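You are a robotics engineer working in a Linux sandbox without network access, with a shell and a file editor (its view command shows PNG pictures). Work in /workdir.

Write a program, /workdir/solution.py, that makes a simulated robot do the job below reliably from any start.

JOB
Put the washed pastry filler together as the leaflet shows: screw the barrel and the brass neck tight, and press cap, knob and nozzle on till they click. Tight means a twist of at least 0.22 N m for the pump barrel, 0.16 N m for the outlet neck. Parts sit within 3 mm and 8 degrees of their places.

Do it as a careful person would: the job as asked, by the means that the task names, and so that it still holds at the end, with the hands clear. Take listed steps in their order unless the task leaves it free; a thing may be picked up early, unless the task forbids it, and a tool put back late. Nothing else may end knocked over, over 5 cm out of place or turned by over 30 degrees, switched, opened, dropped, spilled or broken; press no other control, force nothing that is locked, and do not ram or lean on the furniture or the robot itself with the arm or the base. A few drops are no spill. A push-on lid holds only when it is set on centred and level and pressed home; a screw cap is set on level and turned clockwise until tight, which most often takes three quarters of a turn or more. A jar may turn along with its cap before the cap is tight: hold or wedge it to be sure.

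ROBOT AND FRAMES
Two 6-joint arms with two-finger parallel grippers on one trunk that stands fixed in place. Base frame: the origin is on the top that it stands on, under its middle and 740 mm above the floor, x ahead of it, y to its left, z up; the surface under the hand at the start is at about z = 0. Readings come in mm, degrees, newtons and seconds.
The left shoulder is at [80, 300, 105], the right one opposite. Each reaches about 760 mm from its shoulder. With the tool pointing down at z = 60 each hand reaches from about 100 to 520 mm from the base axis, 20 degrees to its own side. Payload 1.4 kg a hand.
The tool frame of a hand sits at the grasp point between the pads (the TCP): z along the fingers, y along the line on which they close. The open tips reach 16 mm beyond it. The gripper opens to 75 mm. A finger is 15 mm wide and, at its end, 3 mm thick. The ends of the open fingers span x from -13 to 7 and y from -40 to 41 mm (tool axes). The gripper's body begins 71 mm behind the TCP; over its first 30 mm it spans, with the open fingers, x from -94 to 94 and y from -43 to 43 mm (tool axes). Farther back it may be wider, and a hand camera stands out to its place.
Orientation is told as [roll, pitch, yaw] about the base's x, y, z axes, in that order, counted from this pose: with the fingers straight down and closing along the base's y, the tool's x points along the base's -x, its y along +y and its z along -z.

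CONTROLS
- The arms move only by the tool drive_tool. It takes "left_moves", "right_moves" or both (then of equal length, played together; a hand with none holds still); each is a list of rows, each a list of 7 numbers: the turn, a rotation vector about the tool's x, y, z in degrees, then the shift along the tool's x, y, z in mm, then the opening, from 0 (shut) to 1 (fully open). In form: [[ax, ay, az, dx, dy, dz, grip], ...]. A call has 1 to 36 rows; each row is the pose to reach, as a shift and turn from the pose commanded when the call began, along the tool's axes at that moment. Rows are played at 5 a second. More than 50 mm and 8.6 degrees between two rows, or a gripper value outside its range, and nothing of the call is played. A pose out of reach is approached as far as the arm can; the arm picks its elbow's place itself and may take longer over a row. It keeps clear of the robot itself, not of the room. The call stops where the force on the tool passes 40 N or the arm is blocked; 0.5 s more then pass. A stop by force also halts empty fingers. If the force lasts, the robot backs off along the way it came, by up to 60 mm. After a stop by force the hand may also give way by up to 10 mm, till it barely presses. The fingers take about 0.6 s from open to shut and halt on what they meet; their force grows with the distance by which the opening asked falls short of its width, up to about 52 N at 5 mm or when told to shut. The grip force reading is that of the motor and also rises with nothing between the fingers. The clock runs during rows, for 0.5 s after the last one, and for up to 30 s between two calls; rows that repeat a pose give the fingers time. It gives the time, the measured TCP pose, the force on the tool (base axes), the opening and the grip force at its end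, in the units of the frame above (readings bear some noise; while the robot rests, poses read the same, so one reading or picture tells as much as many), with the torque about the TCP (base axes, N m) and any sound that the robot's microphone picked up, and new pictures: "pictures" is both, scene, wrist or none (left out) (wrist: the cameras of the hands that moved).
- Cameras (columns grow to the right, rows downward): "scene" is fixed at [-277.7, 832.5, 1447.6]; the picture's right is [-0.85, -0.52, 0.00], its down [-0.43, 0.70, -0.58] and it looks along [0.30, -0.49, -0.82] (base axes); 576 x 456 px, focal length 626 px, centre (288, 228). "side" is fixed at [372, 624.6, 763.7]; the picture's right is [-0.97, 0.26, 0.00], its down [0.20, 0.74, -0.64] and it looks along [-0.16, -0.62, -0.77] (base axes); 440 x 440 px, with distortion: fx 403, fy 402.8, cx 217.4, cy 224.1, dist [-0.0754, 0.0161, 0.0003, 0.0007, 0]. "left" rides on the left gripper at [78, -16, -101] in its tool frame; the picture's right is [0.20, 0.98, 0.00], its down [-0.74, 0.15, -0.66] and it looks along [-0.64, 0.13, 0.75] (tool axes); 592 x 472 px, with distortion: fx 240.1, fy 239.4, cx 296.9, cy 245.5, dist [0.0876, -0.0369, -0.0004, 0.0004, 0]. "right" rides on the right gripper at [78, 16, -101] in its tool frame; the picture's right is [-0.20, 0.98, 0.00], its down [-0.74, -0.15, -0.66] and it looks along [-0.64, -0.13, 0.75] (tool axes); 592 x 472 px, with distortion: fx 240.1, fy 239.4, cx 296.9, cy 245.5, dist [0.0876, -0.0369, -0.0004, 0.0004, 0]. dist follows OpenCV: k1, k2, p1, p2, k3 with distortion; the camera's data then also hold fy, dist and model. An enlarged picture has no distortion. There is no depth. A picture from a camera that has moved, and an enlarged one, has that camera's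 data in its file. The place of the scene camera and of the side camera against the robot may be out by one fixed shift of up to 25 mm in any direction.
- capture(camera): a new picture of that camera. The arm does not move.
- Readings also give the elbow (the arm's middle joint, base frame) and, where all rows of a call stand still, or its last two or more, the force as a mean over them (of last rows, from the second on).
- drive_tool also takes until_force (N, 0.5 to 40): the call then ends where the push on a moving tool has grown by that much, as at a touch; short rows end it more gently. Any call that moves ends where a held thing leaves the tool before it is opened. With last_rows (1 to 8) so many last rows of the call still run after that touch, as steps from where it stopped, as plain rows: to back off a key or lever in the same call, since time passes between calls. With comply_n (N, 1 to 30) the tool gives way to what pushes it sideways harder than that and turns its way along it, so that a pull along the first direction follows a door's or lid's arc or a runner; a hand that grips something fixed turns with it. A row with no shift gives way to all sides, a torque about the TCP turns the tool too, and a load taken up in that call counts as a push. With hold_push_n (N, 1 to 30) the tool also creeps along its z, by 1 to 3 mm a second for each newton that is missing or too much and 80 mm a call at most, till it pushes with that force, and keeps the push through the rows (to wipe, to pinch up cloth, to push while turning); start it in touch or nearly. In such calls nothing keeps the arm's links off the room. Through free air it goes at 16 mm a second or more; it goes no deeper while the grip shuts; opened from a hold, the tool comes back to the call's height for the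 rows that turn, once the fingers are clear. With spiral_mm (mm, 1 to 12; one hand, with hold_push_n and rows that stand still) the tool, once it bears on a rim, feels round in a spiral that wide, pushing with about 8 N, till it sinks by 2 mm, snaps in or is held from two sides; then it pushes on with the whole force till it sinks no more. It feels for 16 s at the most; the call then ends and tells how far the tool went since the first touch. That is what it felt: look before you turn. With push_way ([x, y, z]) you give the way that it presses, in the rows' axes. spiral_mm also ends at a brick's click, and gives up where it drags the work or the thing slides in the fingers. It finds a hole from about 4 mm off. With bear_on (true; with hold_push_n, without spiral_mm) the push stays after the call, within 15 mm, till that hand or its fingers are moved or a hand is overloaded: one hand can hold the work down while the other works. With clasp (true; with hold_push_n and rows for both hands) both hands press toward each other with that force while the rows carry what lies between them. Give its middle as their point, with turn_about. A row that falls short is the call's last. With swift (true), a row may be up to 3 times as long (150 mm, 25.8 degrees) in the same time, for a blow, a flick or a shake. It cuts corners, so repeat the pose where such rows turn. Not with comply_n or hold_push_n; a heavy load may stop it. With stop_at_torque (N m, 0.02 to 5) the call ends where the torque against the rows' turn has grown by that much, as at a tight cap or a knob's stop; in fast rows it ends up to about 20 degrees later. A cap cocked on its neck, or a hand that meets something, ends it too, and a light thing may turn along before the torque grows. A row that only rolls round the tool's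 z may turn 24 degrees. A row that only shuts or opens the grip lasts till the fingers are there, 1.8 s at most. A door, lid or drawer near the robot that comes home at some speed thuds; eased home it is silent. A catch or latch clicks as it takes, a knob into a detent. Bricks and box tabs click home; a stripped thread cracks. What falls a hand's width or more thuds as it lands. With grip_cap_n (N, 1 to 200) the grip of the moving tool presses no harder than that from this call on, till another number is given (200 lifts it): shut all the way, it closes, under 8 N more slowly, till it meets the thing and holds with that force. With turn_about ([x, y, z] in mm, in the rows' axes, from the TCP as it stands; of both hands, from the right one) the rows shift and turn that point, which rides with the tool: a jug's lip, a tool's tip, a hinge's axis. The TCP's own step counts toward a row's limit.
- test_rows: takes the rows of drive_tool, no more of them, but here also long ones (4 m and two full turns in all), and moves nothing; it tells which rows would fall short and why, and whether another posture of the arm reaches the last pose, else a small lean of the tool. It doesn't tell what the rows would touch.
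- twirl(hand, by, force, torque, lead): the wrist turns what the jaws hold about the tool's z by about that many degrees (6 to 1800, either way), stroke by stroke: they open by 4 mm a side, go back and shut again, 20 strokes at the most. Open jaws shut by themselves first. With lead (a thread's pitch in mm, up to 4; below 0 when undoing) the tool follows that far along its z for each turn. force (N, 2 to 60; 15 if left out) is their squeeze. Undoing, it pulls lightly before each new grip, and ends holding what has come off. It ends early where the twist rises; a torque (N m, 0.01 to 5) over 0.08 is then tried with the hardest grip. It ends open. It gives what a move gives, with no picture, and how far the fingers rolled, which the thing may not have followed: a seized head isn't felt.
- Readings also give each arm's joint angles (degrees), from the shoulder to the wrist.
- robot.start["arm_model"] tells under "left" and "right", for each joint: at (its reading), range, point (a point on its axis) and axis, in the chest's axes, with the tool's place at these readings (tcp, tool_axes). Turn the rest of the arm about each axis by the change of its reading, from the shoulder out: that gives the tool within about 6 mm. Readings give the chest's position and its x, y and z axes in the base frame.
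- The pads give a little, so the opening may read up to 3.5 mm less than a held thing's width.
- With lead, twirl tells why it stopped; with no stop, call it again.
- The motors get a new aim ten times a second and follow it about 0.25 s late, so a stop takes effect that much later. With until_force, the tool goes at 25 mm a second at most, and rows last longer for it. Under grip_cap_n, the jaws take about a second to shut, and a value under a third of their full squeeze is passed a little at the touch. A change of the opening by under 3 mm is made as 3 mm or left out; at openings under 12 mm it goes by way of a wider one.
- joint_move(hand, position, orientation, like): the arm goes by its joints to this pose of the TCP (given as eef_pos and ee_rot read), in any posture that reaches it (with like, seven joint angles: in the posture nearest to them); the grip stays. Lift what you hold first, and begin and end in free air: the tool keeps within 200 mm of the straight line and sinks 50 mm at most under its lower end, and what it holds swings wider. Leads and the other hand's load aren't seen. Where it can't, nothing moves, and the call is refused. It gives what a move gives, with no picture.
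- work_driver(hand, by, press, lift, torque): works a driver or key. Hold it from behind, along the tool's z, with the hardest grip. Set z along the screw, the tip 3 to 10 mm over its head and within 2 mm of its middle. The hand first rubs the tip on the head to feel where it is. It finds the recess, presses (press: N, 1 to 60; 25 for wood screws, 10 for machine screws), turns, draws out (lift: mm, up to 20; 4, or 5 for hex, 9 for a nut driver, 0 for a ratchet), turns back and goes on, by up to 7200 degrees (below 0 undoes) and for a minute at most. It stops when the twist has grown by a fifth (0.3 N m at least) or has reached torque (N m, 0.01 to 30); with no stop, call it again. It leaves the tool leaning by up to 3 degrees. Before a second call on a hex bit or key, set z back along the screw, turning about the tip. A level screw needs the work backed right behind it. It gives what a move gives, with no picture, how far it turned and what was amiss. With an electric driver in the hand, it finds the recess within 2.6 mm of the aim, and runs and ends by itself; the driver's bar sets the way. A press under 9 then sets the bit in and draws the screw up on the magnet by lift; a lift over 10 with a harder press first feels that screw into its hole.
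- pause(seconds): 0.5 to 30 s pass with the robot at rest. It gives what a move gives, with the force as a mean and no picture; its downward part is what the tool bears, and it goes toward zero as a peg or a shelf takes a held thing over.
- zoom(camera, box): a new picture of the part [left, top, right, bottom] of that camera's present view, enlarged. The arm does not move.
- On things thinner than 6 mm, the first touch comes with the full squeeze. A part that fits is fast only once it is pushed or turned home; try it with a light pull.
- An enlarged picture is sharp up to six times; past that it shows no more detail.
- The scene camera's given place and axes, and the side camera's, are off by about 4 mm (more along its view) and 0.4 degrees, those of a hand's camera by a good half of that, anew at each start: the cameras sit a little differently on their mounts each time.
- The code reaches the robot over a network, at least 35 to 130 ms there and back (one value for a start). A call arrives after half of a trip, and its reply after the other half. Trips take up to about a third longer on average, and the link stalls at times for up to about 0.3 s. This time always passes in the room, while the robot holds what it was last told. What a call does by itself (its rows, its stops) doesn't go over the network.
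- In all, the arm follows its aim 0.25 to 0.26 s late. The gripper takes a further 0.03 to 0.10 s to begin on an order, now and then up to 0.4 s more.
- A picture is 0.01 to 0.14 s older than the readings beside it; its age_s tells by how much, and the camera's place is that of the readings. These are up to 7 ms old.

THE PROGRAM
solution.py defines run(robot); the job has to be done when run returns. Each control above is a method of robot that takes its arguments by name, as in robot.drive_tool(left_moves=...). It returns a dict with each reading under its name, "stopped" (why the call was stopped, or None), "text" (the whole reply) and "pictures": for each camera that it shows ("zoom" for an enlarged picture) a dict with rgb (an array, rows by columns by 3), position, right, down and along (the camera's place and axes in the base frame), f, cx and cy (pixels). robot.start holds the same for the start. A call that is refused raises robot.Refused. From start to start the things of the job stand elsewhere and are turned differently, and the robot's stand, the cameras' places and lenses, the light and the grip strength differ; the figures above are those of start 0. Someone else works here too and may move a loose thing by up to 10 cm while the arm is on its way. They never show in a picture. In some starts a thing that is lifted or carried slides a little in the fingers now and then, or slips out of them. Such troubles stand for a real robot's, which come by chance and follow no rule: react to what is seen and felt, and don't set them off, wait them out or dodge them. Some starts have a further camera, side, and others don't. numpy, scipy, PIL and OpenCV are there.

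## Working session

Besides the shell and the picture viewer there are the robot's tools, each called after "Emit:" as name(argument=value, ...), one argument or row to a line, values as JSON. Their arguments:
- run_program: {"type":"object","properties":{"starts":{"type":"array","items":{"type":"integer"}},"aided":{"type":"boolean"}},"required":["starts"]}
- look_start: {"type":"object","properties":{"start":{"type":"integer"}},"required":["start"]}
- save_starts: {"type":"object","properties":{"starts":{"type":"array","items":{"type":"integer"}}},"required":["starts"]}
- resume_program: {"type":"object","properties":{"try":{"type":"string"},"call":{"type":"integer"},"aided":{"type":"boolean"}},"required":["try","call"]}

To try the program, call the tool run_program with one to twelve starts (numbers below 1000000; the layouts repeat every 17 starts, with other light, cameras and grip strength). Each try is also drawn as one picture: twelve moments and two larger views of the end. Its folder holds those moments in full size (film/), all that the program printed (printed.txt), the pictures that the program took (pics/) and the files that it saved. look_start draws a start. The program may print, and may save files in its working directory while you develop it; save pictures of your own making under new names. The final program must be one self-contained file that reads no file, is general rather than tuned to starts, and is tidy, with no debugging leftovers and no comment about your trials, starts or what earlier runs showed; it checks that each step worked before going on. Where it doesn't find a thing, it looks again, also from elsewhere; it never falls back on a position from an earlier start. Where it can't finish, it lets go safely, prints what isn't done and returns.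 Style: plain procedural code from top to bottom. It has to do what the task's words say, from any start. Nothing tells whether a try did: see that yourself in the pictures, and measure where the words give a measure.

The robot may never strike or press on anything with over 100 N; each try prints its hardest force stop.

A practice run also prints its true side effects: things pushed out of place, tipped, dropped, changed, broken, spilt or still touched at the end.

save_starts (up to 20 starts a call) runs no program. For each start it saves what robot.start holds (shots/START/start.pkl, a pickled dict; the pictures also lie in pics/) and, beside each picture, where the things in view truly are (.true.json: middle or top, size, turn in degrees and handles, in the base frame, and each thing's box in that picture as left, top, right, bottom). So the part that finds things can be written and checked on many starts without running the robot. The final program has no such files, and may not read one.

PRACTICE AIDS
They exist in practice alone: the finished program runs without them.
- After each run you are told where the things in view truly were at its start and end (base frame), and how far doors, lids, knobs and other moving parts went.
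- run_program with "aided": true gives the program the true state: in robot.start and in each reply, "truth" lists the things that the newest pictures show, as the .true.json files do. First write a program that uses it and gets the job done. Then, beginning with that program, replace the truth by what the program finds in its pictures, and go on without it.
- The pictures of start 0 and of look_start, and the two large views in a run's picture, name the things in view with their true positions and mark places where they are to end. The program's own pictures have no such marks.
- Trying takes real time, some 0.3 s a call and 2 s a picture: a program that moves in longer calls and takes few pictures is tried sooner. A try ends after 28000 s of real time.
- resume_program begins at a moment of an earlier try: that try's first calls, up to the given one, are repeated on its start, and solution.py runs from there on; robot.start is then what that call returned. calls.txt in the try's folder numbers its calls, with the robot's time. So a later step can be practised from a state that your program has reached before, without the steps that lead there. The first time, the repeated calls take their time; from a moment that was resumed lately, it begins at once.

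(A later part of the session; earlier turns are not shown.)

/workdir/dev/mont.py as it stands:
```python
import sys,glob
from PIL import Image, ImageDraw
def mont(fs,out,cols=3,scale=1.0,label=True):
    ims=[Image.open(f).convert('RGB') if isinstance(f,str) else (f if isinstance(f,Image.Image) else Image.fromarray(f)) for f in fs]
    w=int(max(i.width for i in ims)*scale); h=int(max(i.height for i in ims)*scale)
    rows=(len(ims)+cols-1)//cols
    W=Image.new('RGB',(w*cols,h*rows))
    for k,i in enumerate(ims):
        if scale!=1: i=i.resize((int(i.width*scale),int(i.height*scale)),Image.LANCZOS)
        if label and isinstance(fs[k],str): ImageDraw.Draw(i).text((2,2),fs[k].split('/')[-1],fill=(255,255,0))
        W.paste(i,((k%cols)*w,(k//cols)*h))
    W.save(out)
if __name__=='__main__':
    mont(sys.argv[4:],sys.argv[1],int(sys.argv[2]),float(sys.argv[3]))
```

Emit:
run_program(
  starts=[124,125,126,127,128,129,130,131,132,133,134,135],
  aided=true,
)

```text
start 124: the program ran to its end; ended at 1472 s after 829 calls; force stops 0; side effects: none; picture: runs/042_start124/film.png
truly, at the start (base frame, mm): valve ball middle [274.0, 389.0, 27.0], turned -80.0 degrees; valve ball middle [265.0, 438.0, 27.0], turned -80.0 degrees; valve cage middle [177.0, 496.0, 23.0], turned 87.0 degrees; hopper middle [427.0, 407.0, 56.0], turned -167.0 degrees; hopper cover middle [383.0, 554.0, 27.0], turned 165.0 degrees; gasket middle [332.0, 409.0, 23.0], turned -80.0 degrees; piston middle [444.0, -67.0, 70.0], turned -133.0 degrees; drip collar middle [135.0, -84.0, 7.0], turned -1.0 degrees; pump barrel middle [410.0, -5.0, 50.0], turned 90.0 degrees; barrel cap middle [181.0, -166.0, 8.0], turned -179.0 degrees; plunger knob middle [403.0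, -132.0, 25.0], turned 66.0 degrees; outlet neck middle [441.0, 71.0, 16.0], turned -155.0 degrees; nozzle middle [333.0, -94.0, 22.0], turned -51.0 degrees; pastry filler base middle [345.0, 215.0, 25.0], turned -90.0 degrees; filler leaflet middle [600.0, 207.0, 133.0], turned -90.0 degrees; hopper board middle [345.0, 473.0, 12.0], turned -80.0 degrees
truly, at the end (base frame, mm): valve ball middle [345.0, 293.0, 27.0], turned -170.0 degrees; valve ball middle [345.0, 131.0, 27.0], turned -139.0 degrees; valve cage middle [345.0, 293.0, 44.0], turned -2.0 degrees; hopper middle [345.0, 293.0, 83.0], turned -178.0 degrees; hopper cover middle [345.0, 293.0, 135.0], turned 121.0 degrees; gasket middle [345.0, 204.0, 36.0], turned 162.0 degrees; piston middle [345.0, 203.0, 96.0], turned -114.0 degrees; drip collar middle [344.0, 131.0, 79.0], turned -179.0 degrees; pump barrel middle [345.0, 203.0, 76.0], turned 106.0 degrees; barrel cap middle [345.0, 203.0, 112.0], turned -108.0 degrees; plunger knob middle [345.0, 203.0, 154.0], turned 97.0 degrees; outlet neck middle [345.0, 131.0, 62.0], turned -179.0 degrees; nozzle middle [345.0, 131.0, 100.0], turned -35.0 degrees; hopper board middle [345.0, 473.0, 12.0], turned -80.0 degrees; pastry filler base middle [345.0, 215.0, 25.0], turned -90.0 degrees
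The pastry filler is assembled.

start 125: the program ran to its end; ended at 1526 s after 856 calls; force stops 0; side effects: none; picture: runs/042_start125/film.png
truly, at the start (base frame, mm): valve ball middle [247.0, 125.0, 27.0], turned -95.0 degrees; valve ball middle [251.0, 174.0, 27.0], turned -95.0 degrees; valve cage middle [223.0, 286.0, 35.0], turned 155.0 degrees; hopper middle [446.0, 189.0, 56.0], turned 82.0 degrees; hopper cover middle [329.0, 233.0, 27.0], turned -95.0 degrees; gasket middle [308.0, 130.0, 23.0], turned -95.0 degrees; piston middle [332.0, -422.0, 70.0], turned 150.0 degrees; drip collar middle [200.0, -446.0, 13.0], turned -41.0 degrees; pump barrel middle [410.0, -305.0, 50.0], turned 90.0 degrees; barrel cap middle [181.0, -359.0, 8.0], turned 159.0 degrees; plunger knob middle [159.0, -259.0, 13.0], turned -168.0 degrees; outlet neck middle [453.0, -383.0, 27.0], turned 152.0 degrees; nozzle middle [275.0, -288.0, 21.0], turned 172.0 degrees; hopper board middle [338.0, 187.0, 12.0], turned -95.0 degrees; pump board middle [340.0, -355.0, 11.0], turned -90.0 degrees; pastry filler base middle [345.0, -85.0, 25.0], turned -90.0 degrees
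truly, at the end (base frame, mm): valve ball middle [345.0, -169.0, 27.0], turned -60.0 degrees; valve ball middle [345.0, -7.0, 27.0], turned -100.0 degrees; valve cage middle [345.0, -7.0, 44.0], turned 23.0 degrees; hopper middle [345.0, -7.0, 83.0], turned 53.0 degrees; hopper cover middle [345.0, -7.0, 135.0], turned -135.0 degrees; gasket middle [344.0, -98.0, 36.0], turned -118.0 degrees; piston middle [344.0, -97.0, 96.0], turned -153.0 degrees; drip collar middle [345.0, -170.0, 79.0], turned -139.0 degrees; pump barrel middle [345.0, -97.0, 76.0], turned 107.0 degrees; barrel cap middle [345.0, -97.0, 112.0], turned 92.0 degrees; plunger knob middle [344.0, -97.0, 154.0], turned 74.0 degrees; outlet neck middle [345.0, -169.0, 62.0], turned -67.0 degrees; nozzle middle [345.0, -169.0, 100.0], turned -70.0 degrees; pump board middle [340.0, -355.0, 11.0], turned -90.0 degrees; hopper board middle [338.0, 187.0, 12.0], turned -95.0 degrees
The pastry filler is assembled.

start 126: the program ran to its end; ended at 1278 s after 740 calls; force stops 0; side effects: none; picture: runs/042_start126/film.png
truly, at the start (base frame, mm): valve ball middle [247.0, 277.0, 27.0], turned -102.0 degrees; valve ball middle [257.0, 326.0, 27.0], turned -102.0 degrees; valve cage middle [236.0, 390.0, 35.0], turned 177.0 degrees; hopper middle [425.0, 250.0, 56.0], turned -167.0 degrees; hopper cover middle [342.0, 374.0, 27.0], turned -102.0 degrees; gasket middle [307.0, 274.0, 23.0], turned -102.0 degrees; piston middle [349.0, -261.0, 70.0], turned -40.0 degrees; drip collar middle [186.0, -321.0, 7.0], turned 26.0 degrees; pump barrel middle [457.0, -252.0, 32.0], turned 60.0 degrees; barrel cap middle [163.0, -227.0, 8.0], turned -103.0 degrees; plunger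 knob middle [239.0, -117.0, 25.0], turned -79.0 degrees; outlet neck middle [385.0, -182.0, 28.0], turned 88.0 degrees; nozzle middle [403.0, -112.0, 22.0], turned 165.0 degrees; hopper board middle [344.0, 327.0, 12.0], turned -102.0 degrees; pump board middle [350.0, -201.0, 11.0], turned -91.0 degrees; pastry filler base middle [345.0, 65.0, 25.0], turned -90.0 degrees
truly, at the end (base frame, mm): valve ball middle [345.0, -19.0, 27.0], turned -136.0 degrees; valve ball middle [345.0, 143.0, 27.0], turned 172.0 degrees; valve cage middle [344.0, 143.0, 44.0], turned 153.0 degrees; hopper middle [344.0, 143.0, 83.0], turned 172.0 degrees; hopper cover middle [344.0, 143.0, 135.0], turned -143.0 degrees; gasket middle [346.0, 54.0, 37.0], turned -101.0 degrees; piston middle [345.0, 53.0, 96.0], turned 6.0 degrees; drip collar middle [345.0, -18.0, 79.0], turned 7.0 degrees; pump barrel middle [345.0, 53.0, 76.0], turned -163.0 degrees; barrel cap middle [345.0, 53.0, 112.0], turned 97.0 degrees; plunger knob middle [345.0, 53.0, 154.0], turned -49.0 degrees; outlet neck middle [345.0, -19.0, 62.0], turned 133.0 degrees; nozzle middle [345.0, -19.0, 101.0], turned 171.0 degrees; hopper board middle [344.0, 327.0, 12.0], turned -102.0 degrees; pump board middle [350.0, -202.0, 11.0], turned -92.0 degrees
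The pastry filler is assembled.

start 127: the program ran to its end; ended at 1689 s after 938 calls; force stops 0; side effects: none; picture: runs/042_start127/film.png
truly, at the start (base frame, mm): valve ball middle [243.0, 219.0, 27.0], turned -98.0 degrees; valve ball middle [250.0, 269.0, 27.0], turned -98.0 degrees; valve cage middle [159.0, 245.0, 23.0], turned 59.0 degrees; hopper middle [437.0, 306.0, 56.0], turned -114.0 degrees; hopper cover middle [331.0, 323.0, 27.0], turned -98.0 degrees; gasket middle [304.0, 221.0, 23.0], turned -98.0 degrees; piston middle [381.0, -308.0, 70.0], turned -46.0 degrees; drip collar middle [220.0, -363.0, 15.0], turned 140.0 degrees; pump barrel middle [435.0, -158.0, 31.0], turned -135.0 degrees; barrel cap middle [255.0, -250.0, 20.0], turned 90.0 degrees; plunger knob middle [160.0, -187.0, 13.0], turned 14.0 degrees; outlet neck middle [302.0, -182.0, 28.0], turned 8.0 degrees; nozzle middle [343.0, -140.0, 10.0], turned -23.0 degrees; hopper board middle [337.0, 277.0, 12.0], turned -98.0 degrees; pump board middle [340.0, -255.0, 11.0], turned -90.0 degrees; pastry filler base middle [345.0, 15.0, 25.0], turned -90.0 degrees
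truly, at the end (base frame, mm): valve ball middle [345.0, 93.0, 27.0], turned 156.0 degrees; valve ball middle [345.0, -69.0, 27.0], turned -120.0 degrees; valve cage middle [345.0, 93.0, 44.0], turned 146.0 degrees; hopper middle [345.0, 93.0, 83.0], turned -144.0 degrees; hopper cover middle [346.0, 92.0, 135.0], turned -145.0 degrees; gasket middle [346.0, 3.0, 37.0], turned -8.0 degrees; piston middle [344.0, 3.0, 96.0], turned 1.0 degrees; drip collar middle [345.0, -68.0, 79.0], turned 17.0 degrees; pump barrel middle [345.0, 3.0, 76.0], turned -144.0 degrees; barrel cap middle [345.0, 3.0, 112.0], turned 155.0 degrees; plunger knob middle [344.0, 3.0, 154.0], turned -103.0 degrees; outlet neck middle [345.0, -69.0, 62.0], turned -90.0 degrees; nozzle middle [345.0, -69.0, 100.0], turned -143.0 degrees; pump board middle [340.0, -256.0, 11.0], turned -90.0 degrees; hopper board middle [337.0, 277.0, 12.0], turned -98.0 degrees
The pastry filler is assembled.

start 128: the program ran to its end; ended at 1586 s after 884 calls; force stops 0; side effects: none; picture: runs/042_start128/film.png
truly, at the start (base frame, mm): valve ball middle [255.0, 160.0, 27.0], turned -90.0 degrees; valve ball middle [255.0, 210.0, 27.0], turned -90.0 degrees; valve cage middle [194.0, 250.0, 23.0], turned 111.0 degrees; hopper middle [410.0, 195.0, 56.0], turned -90.0 degrees; hopper cover middle [437.0, 306.0, 27.0], turned -111.0 degrees; gasket middle [315.0, 170.0, 23.0], turned -90.0 degrees; piston middle [478.0, -110.0, 10.0], turned 172.0 degrees; drip collar middle [262.0, -413.0, 18.0], turned -180.0 degrees; pump barrel middle [450.0, -317.0, 32.0], turned 165.0 degrees; barrel cap middle [236.0, -343.0, 20.0], turned 0.0 degrees; plunger knob middle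 [359.0, -383.0, 25.0], turned 136.0 degrees; outlet neck middle [423.0, -383.0, 27.0], turned -73.0 degrees; nozzle middle [256.0, -216.0, 21.0], turned 74.0 degrees; pump board middle [340.0, -305.0, 11.0], turned -90.0 degrees; hopper board middle [340.0, 230.0, 12.0], turned -90.0 degrees; pastry filler base middle [345.0, -35.0, 25.0], turned -90.0 degrees
truly, at the end (base frame, mm): valve ball middle [345.0, -119.0, 27.0], turned -117.0 degrees; valve ball middle [345.0, 43.0, 27.0], turned -107.0 degrees; valve cage middle [345.0, 43.0, 44.0], turned 137.0 degrees; hopper middle [345.0, 43.0, 83.0], turned -111.0 degrees; hopper cover middle [345.0, 43.0, 135.0], turned -156.0 degrees; gasket middle [345.0, -49.0, 37.0], turned -76.0 degrees; piston middle [345.0, -47.0, 96.0], turned 13.0 degrees; drip collar middle [346.0, -119.0, 79.0], turned -7.0 degrees; pump barrel middle [345.0, -47.0, 76.0], turned -162.0 degrees; barrel cap middle [345.0, -47.0, 112.0], turned 113.0 degrees; plunger knob middle [345.0, -47.0, 154.0], turned -169.0 degrees; outlet neck middle [345.0, -119.0, 62.0], turned -104.0 degrees; nozzle middle [345.0, -119.0, 100.0], turned -106.0 degrees; pump board middle [340.0, -305.0, 11.0], turned -90.0 degrees; hopper board middle [340.0, 230.0, 12.0], turned -90.0 degrees
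The pastry filler is assembled.

start 129: the program ran to its end; ended at 1539 s after 810 calls; force stops 0; side effects: none; picture: runs/042_start129/film.png
truly, at the start (base frame, mm): valve ball middle [268.0, 306.0, 27.0], turned -89.0 degrees; valve ball middle [268.0, 356.0, 27.0], turned -89.0 degrees; valve cage middle [203.0, 499.0, 10.0], turned -117.0 degrees; hopper middle [423.0, 342.0, 56.0], turned -89.0 degrees; hopper cover middle [429.0, 445.0, 27.0], turned 20.0 degrees; gasket middle [328.0, 317.0, 23.0], turned -89.0 degrees; piston middle [299.0, -118.0, 70.0], turned 55.0 degrees; drip collar middle [289.0, -244.0, 19.0], turned -96.0 degrees; pump barrel middle [410.0, -105.0, 50.0], turned 90.0 degrees; barrel cap middle [163.0, -166.0, 8.0], turned -100.0 degrees; plunger knob middle [259.0, -54.0, 25.0], turned -105.0 degrees; outlet neck middle [353.0, -164.0, 28.0], turned 125.0 degrees; nozzle middle [439.0, -30.0, 9.0], turned 97.0 degrees; hopper board middle [353.0, 377.0, 12.0], turned -89.0 degrees; pump board middle [340.0, -155.0, 11.0], turned -90.0 degrees; pastry filler base middle [345.0, 115.0, 25.0], turned -90.0 degrees
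truly, at the end (base frame, mm): valve ball middle [345.0, 31.0, 27.0], turned -133.0 degrees; valve ball middle [345.0, 193.0, 27.0], turned -61.0 degrees; valve cage middle [345.0, 193.0, 44.0], turned 22.0 degrees; hopper middle [345.0, 193.0, 83.0], turned -124.0 degrees; hopper cover middle [345.0, 194.0, 135.0], turned -15.0 degrees; gasket middle [344.0, 104.0, 37.0], turned -59.0 degrees; piston middle [345.0, 103.0, 96.0], turned 77.0 degrees; drip collar middle [346.0, 30.0, 79.0], turned -98.0 degrees; pump barrel middle [345.0, 103.0, 76.0], turned 99.0 degrees; barrel cap middle [345.0, 103.0, 112.0], turned -90.0 degrees; plunger knob middle [345.0, 103.0, 154.0], turned -86.0 degrees; outlet neck middle [345.0, 31.0, 62.0], turned -62.0 degrees; nozzle middle [345.0, 30.0, 100.0], turned -178.0 degrees; hopper board middle [353.0, 377.0, 12.0], turned -89.0 degrees
The nozzle slipped out of the fingers; looking for it.
The nozzle slipped out of the fingers; looking for it.
The pastry filler is assembled.

start 130: the program ran to its end; ended at 1485 s after 801 calls; force stops 0; side effects: none; picture: runs/042_start130/film.png
truly, at the start (base frame, mm): valve ball middle [255.0, 210.0, 27.0], turned -90.0 degrees; valve ball middle [255.0, 260.0, 27.0], turned -90.0 degrees; valve cage middle [289.0, 443.0, 10.0], turned -14.0 degrees; hopper middle [410.0, 245.0, 56.0], turned -90.0 degrees; hopper cover middle [391.0, 363.0, 27.0], turned -81.0 degrees; gasket middle [315.0, 220.0, 23.0], turned -90.0 degrees; piston middle [400.0, -334.0, 70.0], turned 127.0 degrees; drip collar middle [162.0, -356.0, 7.0], turned -130.0 degrees; pump barrel middle [333.0, -312.0, 32.0], turned -116.0 degrees; barrel cap middle [255.0, -250.0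, 20.0], turned 90.0 degrees; plunger knob middle [354.0, -170.0, 25.0], turned -135.0 degrees; outlet neck middle [223.0, -128.0, 16.0], turned 157.0 degrees; nozzle middle [454.0, -256.0, 21.0], turned 60.0 degrees; hopper board middle [340.0, 280.0, 12.0], turned -90.0 degrees; pump board middle [340.0, -255.0, 11.0], turned -90.0 degrees; pastry filler base middle [345.0, 15.0, 25.0], turned -90.0 degrees
truly, at the end (base frame, mm): valve ball middle [345.0, -69.0, 27.0], turned -136.0 degrees; valve ball middle [345.0, 93.0, 27.0], turned -126.0 degrees; valve cage middle [345.0, 93.0, 44.0], turned -124.0 degrees; hopper middle [345.0, 92.0, 83.0], turned -122.0 degrees; hopper cover middle [345.0, 92.0, 135.0], turned -120.0 degrees; gasket middle [345.0, 4.0, 36.0], turned 33.0 degrees; piston middle [345.0, 3.0, 96.0], turned 173.0 degrees; drip collar middle [345.0, -70.0, 79.0], turned -137.0 degrees; pump barrel middle [345.0, 3.0, 76.0], turned -166.0 degrees; barrel cap middle [345.0, 3.0, 112.0], turned 82.0 degrees; plunger knob middle [345.0, 3.0, 154.0], turned -120.0 degrees; outlet neck middle [345.0, -69.0, 62.0], turned -119.0 degrees; nozzle middle [344.0, -69.0, 100.0], turned 173.0 degrees; hopper board middle [340.0, 280.0, 12.0], turned -90.0 degrees; pump board middle [340.0, -255.0, 11.0], turned -90.0 degrees
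The pastry filler is assembled.

start 131: the program ran to its end; ended at 1222 s after 611 calls; force stops 0; side effects: none; picture: runs/042_start131/film.png
truly, at the start (base frame, mm): valve ball middle [234.0, 415.0, 27.0], turned -93.0 degrees; valve ball middle [236.0, 465.0, 27.0], turned -93.0 degrees; valve cage middle [246.0, 558.0, 35.0], turned 163.0 degrees; hopper middle [418.0, 409.0, 56.0], turned -121.0 degrees; hopper cover middle [401.0, 552.0, 27.0], turned -42.0 degrees; gasket middle [294.0, 422.0, 23.0], turned -93.0 degrees; piston middle [416.0, 132.0, 10.0], turned 174.0 degrees; drip collar middle [123.0, -142.0, 7.0], turned 163.0 degrees; pump barrel middle [409.0, -130.0, 31.0], turned 48.0 degrees; barrel cap middle [169.0, -60.0, 8.0], turned -85.0 degrees; plunger knob middle [261.0, 45.0, 25.0], turned -103.0 degrees; outlet neck middle [320.0, -117.0, 27.0], turned -14.0 degrees; nozzle middle [232.0, -36.0, 25.0], turned 138.0 degrees; pastry filler base middle [345.0, 215.0, 25.0], turned -90.0 degrees; filler leaflet middle [601.0, 236.0, 133.0], turned -88.0 degrees; hopper board middle [322.0, 480.0, 12.0], turned -93.0 degrees
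truly, at the end (base frame, mm): valve ball middle [345.0, 293.0, 27.0], turned -84.0 degrees; valve ball middle [345.0, 131.0, 27.0], turned -142.0 degrees; valve cage middle [345.0, 293.0, 44.0], turned 180.0 degrees; hopper middle [418.0, 409.0, 56.0], turned -121.0 degrees; hopper cover middle [401.0, 552.0, 27.0], turned -42.0 degrees; gasket middle [344.0, 202.0, 36.0], turned -172.0 degrees; piston middle [143.0, 94.0, 58.0], turned 17.0 degrees; drip collar middle [123.0, -142.0, 7.0], turned 163.0 degrees; pump barrel middle [345.0, 203.0, 76.0], turned -164.0 degrees; barrel cap middle [169.0, -60.0, 8.0], turned -85.0 degrees; plunger knob middle [261.0, 45.0, 25.0], turned -103.0 degrees; outlet neck middle [345.0, 131.0, 62.0], turned -115.0 degrees; nozzle middle [232.0, -36.0, 25.0], turned 135.0 degrees; hopper board middle [322.0, 480.0, 12.0], turned -93.0 degrees; pastry filler base middle [345.0, 215.0, 25.0], turned -90.0 degrees
Not fitted: piston, cap, knob, nozzle, collar, hopper, cover

start 132: the program ran to its end; ended at 1296 s after 740 calls; force stops 0; side effects: none; picture: runs/042_start132/film.png
truly, at the start (base frame, mm): valve ball middle [173.0, -25.0, 27.0], turned -45.0 degrees; valve ball middle [138.0, 11.0, 27.0], turned -45.0 degrees; valve cage middle [39.0, 118.0, 23.0], turned 40.0 degrees; hopper middle [234.0, 169.0, 56.0], turned -85.0 degrees; hopper cover middle [144.0, 108.0, 27.0], turned -45.0 degrees; gasket middle [209.0, 25.0, 23.0], turned -45.0 degrees; piston middle [643.0, -326.0, 70.0], turned 25.0 degrees; drip collar middle [420.0, -465.0, 7.0], turned 115.0 degrees; pump barrel middle [572.0, -152.0, 32.0], turned -42.0 degrees; barrel cap middle [554.0, -395.0, 20.0], turned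 138.0 degrees; plunger knob middle [458.0, -272.0, 25.0], turned -127.0 degrees; outlet neck middle [502.0, -172.0, 15.0], turned 115.0 degrees; nozzle middle [620.0, -240.0, 21.0], turned 72.0 degrees; pump board middle [562.0, -293.0, 11.0], turned -45.0 degrees; pastry filler base middle [375.0, -99.0, 25.0], turned -45.0 degrees; hopper board middle [184.0, 85.0, 12.0], turned -45.0 degrees
truly, at the end (base frame, mm): valve ball middle [434.0, -159.0, 27.0], turned -74.0 degrees; valve ball middle [320.0, -44.0, 27.0], turned -72.0 degrees; valve cage middle [319.0, -44.0, 44.0], turned 129.0 degrees; hopper middle [319.0, -44.0, 83.0], turned -141.0 degrees; hopper cover middle [318.0, -45.0, 135.0], turned -79.0 degrees; gasket middle [383.0, -109.0, 37.0], turned -78.0 degrees; piston middle [383.0, -107.0, 96.0], turned 58.0 degrees; drip collar middle [434.0, -159.0, 79.0], turned 148.0 degrees; pump barrel middle [383.0, -108.0, 76.0], turned -94.0 degrees; barrel cap middle [383.0, -108.0, 112.0], turned -177.0 degrees; plunger knob middle [383.0, -107.0, 154.0], turned -94.0 degrees; outlet neck middle [434.0, -159.0, 62.0], turned -86.0 degrees; nozzle middle [434.0, -160.0, 100.0], turned -117.0 degrees
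The pastry filler is assembled.

start 133: the program ran to its end; ended at 1737 s after 971 calls; force stops 0; side effects: none; picture: runs/042_start133/film.png
truly, at the start (base frame, mm): valve ball middle [167.0, -25.0, 27.0], turned -44.0 degrees; valve ball middle [131.0, 10.0, 27.0], turned -44.0 degrees; valve cage middle [21.0, 96.0, 23.0], turned -15.0 degrees; hopper middle [192.0, 208.0, 56.0], turned -163.0 degrees; hopper cover middle [136.0, 108.0, 27.0], turned -44.0 degrees; gasket middle [202.0, 25.0, 23.0], turned -44.0 degrees; piston middle [621.0, -301.0, 70.0], turned 5.0 degrees; drip collar middle [460.0, -553.0, 7.0], turned -168.0 degrees; pump barrel middle [578.0, -142.0, 31.0], turned 119.0 degrees; barrel cap middle [438.0, -415.0, 8.0], turned -95.0 degrees; plunger knob middle [407.0, -350.0, 16.0], turned 137.0 degrees; outlet neck middle [505.0, -219.0, 27.0], turned 48.0 degrees; nozzle middle [569.0, -272.0, 21.0], turned 84.0 degrees; pump board middle [562.0, -293.0, 11.0], turned -45.0 degrees; pastry filler base middle [375.0, -99.0, 25.0], turned -45.0 degrees; hopper board middle [176.0, 85.0, 12.0], turned -44.0 degrees
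truly, at the end (base frame, mm): valve ball middle [320.0, -44.0, 27.0], turned -58.0 degrees; valve ball middle [434.0, -159.0, 27.0], turned 20.0 degrees; valve cage middle [320.0, -45.0, 44.0], turned -120.0 degrees; hopper middle [319.0, -44.0, 83.0], turned 141.0 degrees; hopper cover middle [319.0, -45.0, 135.0], turned -77.0 degrees; gasket middle [383.0, -108.0, 37.0], turned -75.0 degrees; piston middle [383.0, -108.0, 96.0], turned 39.0 degrees; drip collar middle [434.0, -159.0, 79.0], turned 13.0 degrees; pump barrel middle [383.0, -108.0, 76.0], turned -172.0 degrees; barrel cap middle [383.0, -108.0, 112.0], turned 175.0 degrees; plunger knob middle [383.0, -108.0, 154.0], turned -96.0 degrees; outlet neck middle [434.0, -159.0, 62.0], turned -134.0 degrees; nozzle middle [434.0, -159.0, 100.0], turned -119.0 degrees
The pastry filler is assembled.

start 134: the program ran to its end; ended at 1935 s after 992 calls; force stops 0; side effects: none; picture: runs/042_start134/film.png
truly, at the start (base frame, mm): valve ball middle [253.0, 195.0, 27.0], turned -89.0 degrees; valve ball middle [252.0, 245.0, 27.0], turned -89.0 degrees; valve cage middle [309.0, 418.0, 23.0], turned -26.0 degrees; hopper middle [422.0, 198.0, 56.0], turned -98.0 degrees; hopper cover middle [324.0, 311.0, 27.0], turned -89.0 degrees; gasket middle [313.0, 206.0, 23.0], turned -89.0 degrees; piston middle [432.0, -313.0, 70.0], turned 162.0 degrees; drip collar middle [154.0, -360.0, 7.0], turned 13.0 degrees; pump barrel middle [441.0, -178.0, 31.0], turned -150.0 degrees; barrel cap middle [161.0, -255.0, 8.0], turned -100.0 degrees; plunger knob middle [352.0, -321.0, 25.0], turned 74.0 degrees; outlet neck middle [260.0, -211.0, 27.0], turned 92.0 degrees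; nozzle middle [319.0, -133.0, 16.0], turned 87.0 degrees; hopper board middle [337.0, 267.0, 12.0], turned -89.0 degrees; pump board middle [340.0, -255.0, 11.0], turned -90.0 degrees; pastry filler base middle [345.0, 15.0, 25.0], turned -90.0 degrees
truly, at the end (base frame, mm): valve ball middle [345.0, 93.0, 27.0], turned -163.0 degrees; valve ball middle [345.0, -69.0, 27.0], turned -144.0 degrees; valve cage middle [345.0, 93.0, 44.0], turned -40.0 degrees; hopper middle [422.0, 198.0, 56.0], turned -98.0 degrees; hopper cover middle [324.0, 311.0, 27.0], turned -89.0 degrees; gasket middle [345.0, 2.0, 37.0], turned -155.0 degrees; piston middle [344.0, 3.0, 96.0], turned -159.0 degrees; drip collar middle [145.0, -270.0, 7.0], turned 14.0 degrees; pump barrel middle [345.0, 3.0, 76.0], turned -154.0 degrees; barrel cap middle [345.0, 3.0, 112.0], turned -146.0 degrees; plunger knob middle [344.0, 3.0, 154.0], turned 116.0 degrees; outlet neck middle [345.0, -69.0, 62.0], turned -49.0 degrees; nozzle middle [345.0, -69.0, 100.0], turned -141.0 degrees; hopper board middle [337.0, 267.0, 12.0], turned -89.0 degrees; pump board middle [340.0, -255.0, 11.0], turned -90.0 degrees
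Not fitted: collar, hopper, cover

start 135: the program ran to its end; ended at 1533 s after 812 calls; force stops 0; side effects: none; picture: runs/042_start135/film.png
truly, at the start (base frame, mm): valve ball middle [264.0, 32.0, 27.0], turned -91.0 degrees; valve ball middle [265.0, 82.0, 27.0], turned -91.0 degrees; valve cage middle [192.0, 123.0, 23.0], turned -2.0 degrees; hopper middle [440.0, 105.0, 56.0], turned 177.0 degrees; hopper cover middle [339.0, 146.0, 27.0], turned -91.0 degrees; gasket middle [324.0, 41.0, 23.0], turned -91.0 degrees; piston middle [399.0, -467.0, 70.0], turned -47.0 degrees; drip collar middle [99.0, -581.0, 7.0], turned -38.0 degrees; pump barrel middle [362.0, -334.0, 20.0], turned 90.0 degrees; barrel cap middle [169.0, -480.0, 8.0], turned 136.0 degrees; plunger knob middle [300.0, -404.0, 25.0], turned -100.0 degrees; outlet neck middle [351.0, -551.0, 27.0], turned 129.0 degrees; nozzle middle [453.0, -453.0, 22.0], turned 70.0 degrees; pastry filler base middle [345.0, -185.0, 25.0], turned -90.0 degrees; pump board middle [352.0, -477.0, 11.0], turned -93.0 degrees; filler leaflet middle [602.0, -186.0, 133.0], turned -91.0 degrees
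truly, at the end (base frame, mm): valve cage middle [345.0, -107.0, 44.0], turned 33.0 degrees; hopper middle [345.0, -107.0, 83.0], turned 169.0 degrees; hopper cover middle [344.0, -106.0, 135.0], turned -121.0 degrees; piston middle [345.0, -197.0, 96.0], turned -8.0 degrees; drip collar middle [345.0, -269.0, 79.0], turned -103.0 degrees; pump barrel middle [345.0, -197.0, 76.0], turned 27.0 degrees; barrel cap middle [345.0, -197.0, 112.0], turned 179.0 degrees; plunger knob middle [345.0, -197.0, 154.0], turned -54.0 degrees; outlet neck middle [345.0, -269.0, 62.0], turned -131.0 degrees; nozzle middle [345.0, -269.0, 100.0], turned -138.0 degrees; pump board middle [352.0, -477.0, 11.0], turned -92.0 degrees
The pastry filler is assembled.
```

```bash
cd /workdir; grep -c FORCED runs/042_*/log.txt | tr '\n' ' '; echo; sed -n '/DONE neck/,$p' runs/042_start131/log.txt | grep -v "reach" | cut -c1-190 | head -120
```

```text
runs/042_start124/log.txt:2 runs/042_start125/log.txt:2 runs/042_start126/log.txt:0 runs/042_start127/log.txt:2 runs/042_start128/log.txt:2 runs/042_start129/log.txt:0 runs/042_start130/log.txt:0 runs/042_start131/log.txt:2 runs/042_start132/log.txt:0 runs/042_start133/log.txt:2 runs/042_start134/log.txt:0 runs/042_start135/log.txt:2 
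[440|1149] DONE neck
[440|1149] FORCED ROUND
[463|1188] pin left base 0.63
[466|1198] pin right base 0.70
[471|1214] boards [0.52 0.71 0.65 0.53]
[474|1221] pin right pump board 0.72
[477|1229] pin left hopper board 0.65
[481|1235] leaflet [-21.2 257.3 2.7] [601 236 133] yaw -88 tilt 0 [345 215  25] yaw -90 tilt 0
[508|1282] collar [ 2.1  0.5 -2.2] tilt 3/0
[508|1283] knob [ 0.8  1.  -0.4] tilt 0/0
[508|1286] cover [-1.6 -0.1 -4. ] tilt 0/0
[508|1290] hopper [-0.5  0.   0.2] tilt 0/0
[508|1291] cap [ 1.3  1.1 -5.2] tilt 3/0
[508|1293] nozzle [ 0.5  2.6 -6.7] tilt 86/86
[508|1296] piston [0.4 1.6 0.1] tilt 97/95
[508|1296] == CP 508 piston 
[513|1316] inspect piston [429.2 127.6 10.1] [0.5 2.8 0.3] tilt 95/95
[513|1326] plan piston left lean 66 G [9.6 0.0 70.4] first 28.73 last inf onward 48.39 46
[516|1334]   see piston (0.41 0.95 3.29 [0.2 1.3 1.7 -0.2 0.5 0.0]) 3 [-1.   1.3 -0.2] tilt 95/95
[519|1338]   see piston (0.38 0.77 1.75 [0.17 0.47 -0.52 0.05 -0.18 0.01]) 2 [-0.7  1.1 -0.1] tilt 95/95
[524|1343]   close piston [-0.7 1.4 0.1 -0.3 -0.1 0.1]
[525|1344]   gap 9.00 10
[527|1348]   slid? [0.45 0.43 0.24 0.12 0.11 0.20 0.40 0.04 0.06]
[527|1348]   see piston (0.56 0.48 0.13 [0.05 0.17 -0.19 0.23 -0.52 -0.06]) 3 [-1.4  0.8  0.3] tilt 94/95
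[527|1348]   set down [150.0 80.0 2.0] -12 48.25
[530|1361]   slid? [0.31 0.28 0.22 0.21 0.18 0.05 0.20 0.02 0.05]
[530|1361]   see piston (0.35 0.51 9.18 [5.0 0.5 -0.4 0.2 -4.2 0.1]) 0 [ 0.9 -2.2  3.6] tilt 9/8
[536|1370] == CP 536 piston 
[540|1378] inspect piston [150.0 80.0 59.2] 0
[546|1387]   base? 0.44
[556|1407]   base? 0.30
[558|1409] search piston 0 170 8 [143  94  58] yaw 17 tilt 0
[563|1424] inspect piston [155.2 91.5 58.1] 0
[572|1450]   base? 0.29
[572|1450] search piston 140 400 4 [143  94  58] yaw 17 tilt 0
[598|1503] search piston 370 2000 12 [143  94  58] yaw 17 tilt 0
[608|1534]   base? 0.36
[610|1537] search piston 0 400 5 [143  94  58] yaw 17 tilt 0
[611|1545] END 7
```

```bash
cd /workdir; sed -n '/DONE nozzle/,$p' runs/042_start134/log.txt | grep -v "reach" | cut -c1-190 | head -130
```

```text
[649|1685] DONE nozzle
[649|1685] == CP 649 collar 
[653|1695] inspect collar [149.0 -361.1 6.6] [ 1.3 -0.9 -0.1] tilt 0/0
[653|1695] plan collar right lean 20 G [2.8 0.0 17.7] first 24.44 last 7.11 onward 7.11 0
[656|1703]   see collar (0.00 1 0.01 [0.11 -0.02 -0.00 0.10 0.08 -0.00]) 0 [86.3  7.1 -0.1] tilt 0/0
[656|1703]   see collar (0.00 1 0.08 [-0.0 -1.2 0.1 -0.2 -0.0 -0.0]) 0 [86.3  7.1 -0.1] tilt 0/0
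[657|1705] == CP 657 collar 
[661|1716] inspect collar [143.7 -360.2 6.8] 0
[661|1716] search collar 0 170 0 [ 145 -270    7] yaw 14 tilt 0
[675|1753] search collar 140 400 6 [ 145 -270    7] yaw 14 tilt 0
[682|1772]   base? 0.35
[705|1822] search collar 370 2000 14 [ 145 -270    7] yaw 14 tilt 0
[719|1854] search collar 0 400 6 [ 145 -270    7] yaw 14 tilt 0
[723|1866] inspect collar [135.4 -270.4 6.5] [0.9 0.6 0.2] tilt 0/0
[723|1867] plan collar none
[723|1867] == CP 723 collar 
[727|1876]   base? 0.40
[727|1878] inspect collar [135.9 -269.9 7.0] [ 1.8 -0.6  0.3] tilt 0/0
[727|1879] plan collar none
[727|1879] == CP 727 collar 
[731|1889] inspect collar [134.7 -270.8 7.2] [0.9 0.6 0.3] tilt 0/0
[731|1891] plan collar none
[731|1891] == CP 731 collar 
[735|1899]   base? 0.37
[735|1901] inspect collar [135.8 -269.9 7.1] [ 1.7 -0.6  0.3] tilt 0/0
[735|1902] plan collar none
[735|1902] == CP 735 collar 
[739|1912] inspect collar [134.7 -270.7 7.1] [0.8 0.6 0.2] tilt 0/0
[739|1914] plan collar none
[739|1914] == CP 739 collar 
[743|1921]   base? 0.39
[743|1923] inspect collar [135.9 -269.8 7.0] [ 1.6 -0.6  0.4] tilt 0/0
[743|1924] plan collar none
[743|1924] == CP 743 collar 
[747|1936] inspect collar [134.7 -270.6 7.2] [0.9 0.7 0. ] tilt 0/0
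[747|1938] plan collar none
[747|1938] == CP 747 collar 
[751|1946]   base? 0.34
[751|1948] inspect collar [136.0 -269.9 6.9] [ 1.6 -0.5  0.3] tilt 0/0
[751|1949] plan collar none
[751|1949] == CP 751 collar 
[755|1961] inspect collar [134.7 -270.6 7.1] [0.9 0.7 0.2] tilt 0/0
[755|1962] plan collar none
[778|2004] pin left base 0.49
[780|2016] pin left base 0.55
[783|2032] pin right base 0.59
[788|2052] boards [0.54 0.72 0.60 0.46]
[791|2063] pin right pump board 0.69
[794|2071] pin left hopper board 0.59
[799|2084] leaflet [-17.8 259.2 2.1] [605  32 133] yaw -88 tilt 0 [345  15  25] yaw -90 tilt 0
[833|2160] collar [ 2.3  0.7 -0.8] tilt 0/0
[833|2163] cover [-1.6  0.4 -2.3] tilt 0/0
[833|2167] hopper [-1.5  0.3  0.3] tilt 0/0
[833|2167] == CP 833 collar 
[837|2181] inspect collar [136.0 -271.3 6.0] [ 0.7  0.5 -0.1] tilt 0/0
[837|2182] plan collar none
[837|2182] == CP 837 collar 
[841|2190] inspect collar [135.7 -269.7 6.7] [ 1.4  0.8 -0.6] tilt 0/0
[841|2192] plan collar none
[841|2192] == CP 841 collar 
[845|2202] inspect collar [136.1 -270.4 6.6] [ 1.6 -0.6 -0.4] tilt 0/0
[845|2204] plan collar none
[845|2204] == CP 845 collar 
[849|2212] inspect collar [134.6 -270.6 6.7] [ 1.5  0.8 -0.5] tilt 0/0
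[849|2213] plan collar none
[849|2213] == CP 849 collar 
[853|2225] inspect collar [136.1 -270.5 6.6] [ 0.8  0.6 -0.5] tilt 0/0
[853|2227] plan collar none
[853|2227] == CP 853 collar 
[857|2235] inspect collar [135.8 -269.8 6.7] [ 1.4  1.  -0.7] tilt 0/0
[857|2236] plan collar none
[857|2236] == CP 857 collar 
[861|2247] inspect collar [136.2 -270.4 6.5] [ 0.7  0.6 -0.5] tilt 0/0
[861|2248] plan collar none
[861|2248] == CP 861 collar 
[865|2255] inspect collar [135.8 -269.7 6.7] [ 1.4  1.  -0.6] tilt 0/0
[865|2256] plan collar none
[865|2256] == CP 865 collar 
[869|2266] inspect collar [136.2 -270.4 6.5] [ 1.6 -0.6 -0.5] tilt 0/0
[869|2267] plan collar none
[869|2267] == CP 869 collar 
[873|2275] inspect collar [134.6 -270.6 6.7] [ 1.4  0.8 -0.5] tilt 0/0
[873|2276] plan collar none
[896|2309] pin left base 0.49
[898|2318] pin left base 0.50
[901|2329] pin right base 0.52
[903|2337] pin right base 0.58
[908|2355] boards [0.53 0.70 0.61 0.45]
[911|2363] pin right pump board 0.68
[914|2371] pin left hopper board 0.61
[919|2383] leaflet [-17.7 259.5 2.0] [605  32 133] yaw -88 tilt 0 [345  15  25] yaw -90 tilt 0
[951|2452] collar [ 3.3  0.8 -1.1] tilt 0/0
[951|2455] cover [-1.9  0.4 -2.2] tilt 0/0
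[951|2458] hopper [-1.7  0.8 -0.4] tilt 0/0
[951|2458] == CP 951 collar 
[955|2473] inspect collar [136.0 -272.3 5.5] [ 1.5 -0.1 -0.3] tilt 0/0
[955|2474] plan collar none
[955|2474] == CP 955 collar 
[959|2483] inspect collar [135.2 -270.5 6.7] [ 2.4  1.2 -0.5] tilt 0/0
[959|2484] plan collar none
[959|2484] == CP 959 collar 
[963|2496] inspect collar [136.4 -271.4 6.5] [ 1.7  1.  -1. ] tilt 0/0
[963|2497] plan collar none
[963|2497] == CP 963 collar 
[967|2505] inspect collar [136.2 -270.7 6.6] [ 2.3  1.2 -0.5] tilt 0/0
[967|2506] plan collar none
[967|2506] == CP 967 collar 
[971|2517] inspect collar [136.5 -271.3 6.6] [ 1.8  1.  -0.9] tilt 0/0
[971|2518] plan collar none
[971|2518] == CP 971 collar 
[975|2527] inspect collar [136.3 -270.8 6.6] [ 2.2  1.2 -0.4] tilt 0/0
[975|2528] plan collar none
[975|2528] == CP 975 collar 
[979|2539] inspect collar [136.5 -271.2 6.5] [ 1.9  1.  -1. ] tilt 0/0
[979|2540] plan collar none
[979|2540] == CP 979 collar 
[983|2548] inspect collar [136.3 -270.9 6.6] [ 2.3  1.3 -0.5] tilt 0/0
[983|2549] plan collar none
[983|2549] == CP 983 collar 
[987|2561] inspect collar [136.5 -271.3 6.5] [ 1.9  1.1 -1.1] tilt 0/0
[987|2562] plan collar none
[987|2562] == CP 987 collar 
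[991|2571] inspect collar [136.3 -270.9 6.6] [ 2.2  1.3 -0.5] tilt 0/0
[991|2572] plan collar none
[992|2577] END 3
```

```bash
cd /workdir; export OMP_NUM_THREADS=1 OPENBLAS_NUM_THREADS=1; ls runs/042_start131/ov | tail -12 | tr '\n' ' '; python3 dev/mont.py /tmp/m.png 3 0.9 runs/042_start131/ov/530_piston.jpg runs/042_start131/ov/540_piston_i*.jpg runs/042_start131/ov/563_piston_i*.jpg runs/042_start134/ov/727_collar_i0.jpg
```

```text
396_neck.jpg 440_neck.jpg 513_piston_i0.jpg 513_piston_i1.jpg 516_piston.jpg 519_piston.jpg 527_piston.jpg 530_piston.jpg 540_piston_i0.jpg 540_piston_i1.jpg 563_piston_i0.jpg 563_piston_i1.jpg 
```

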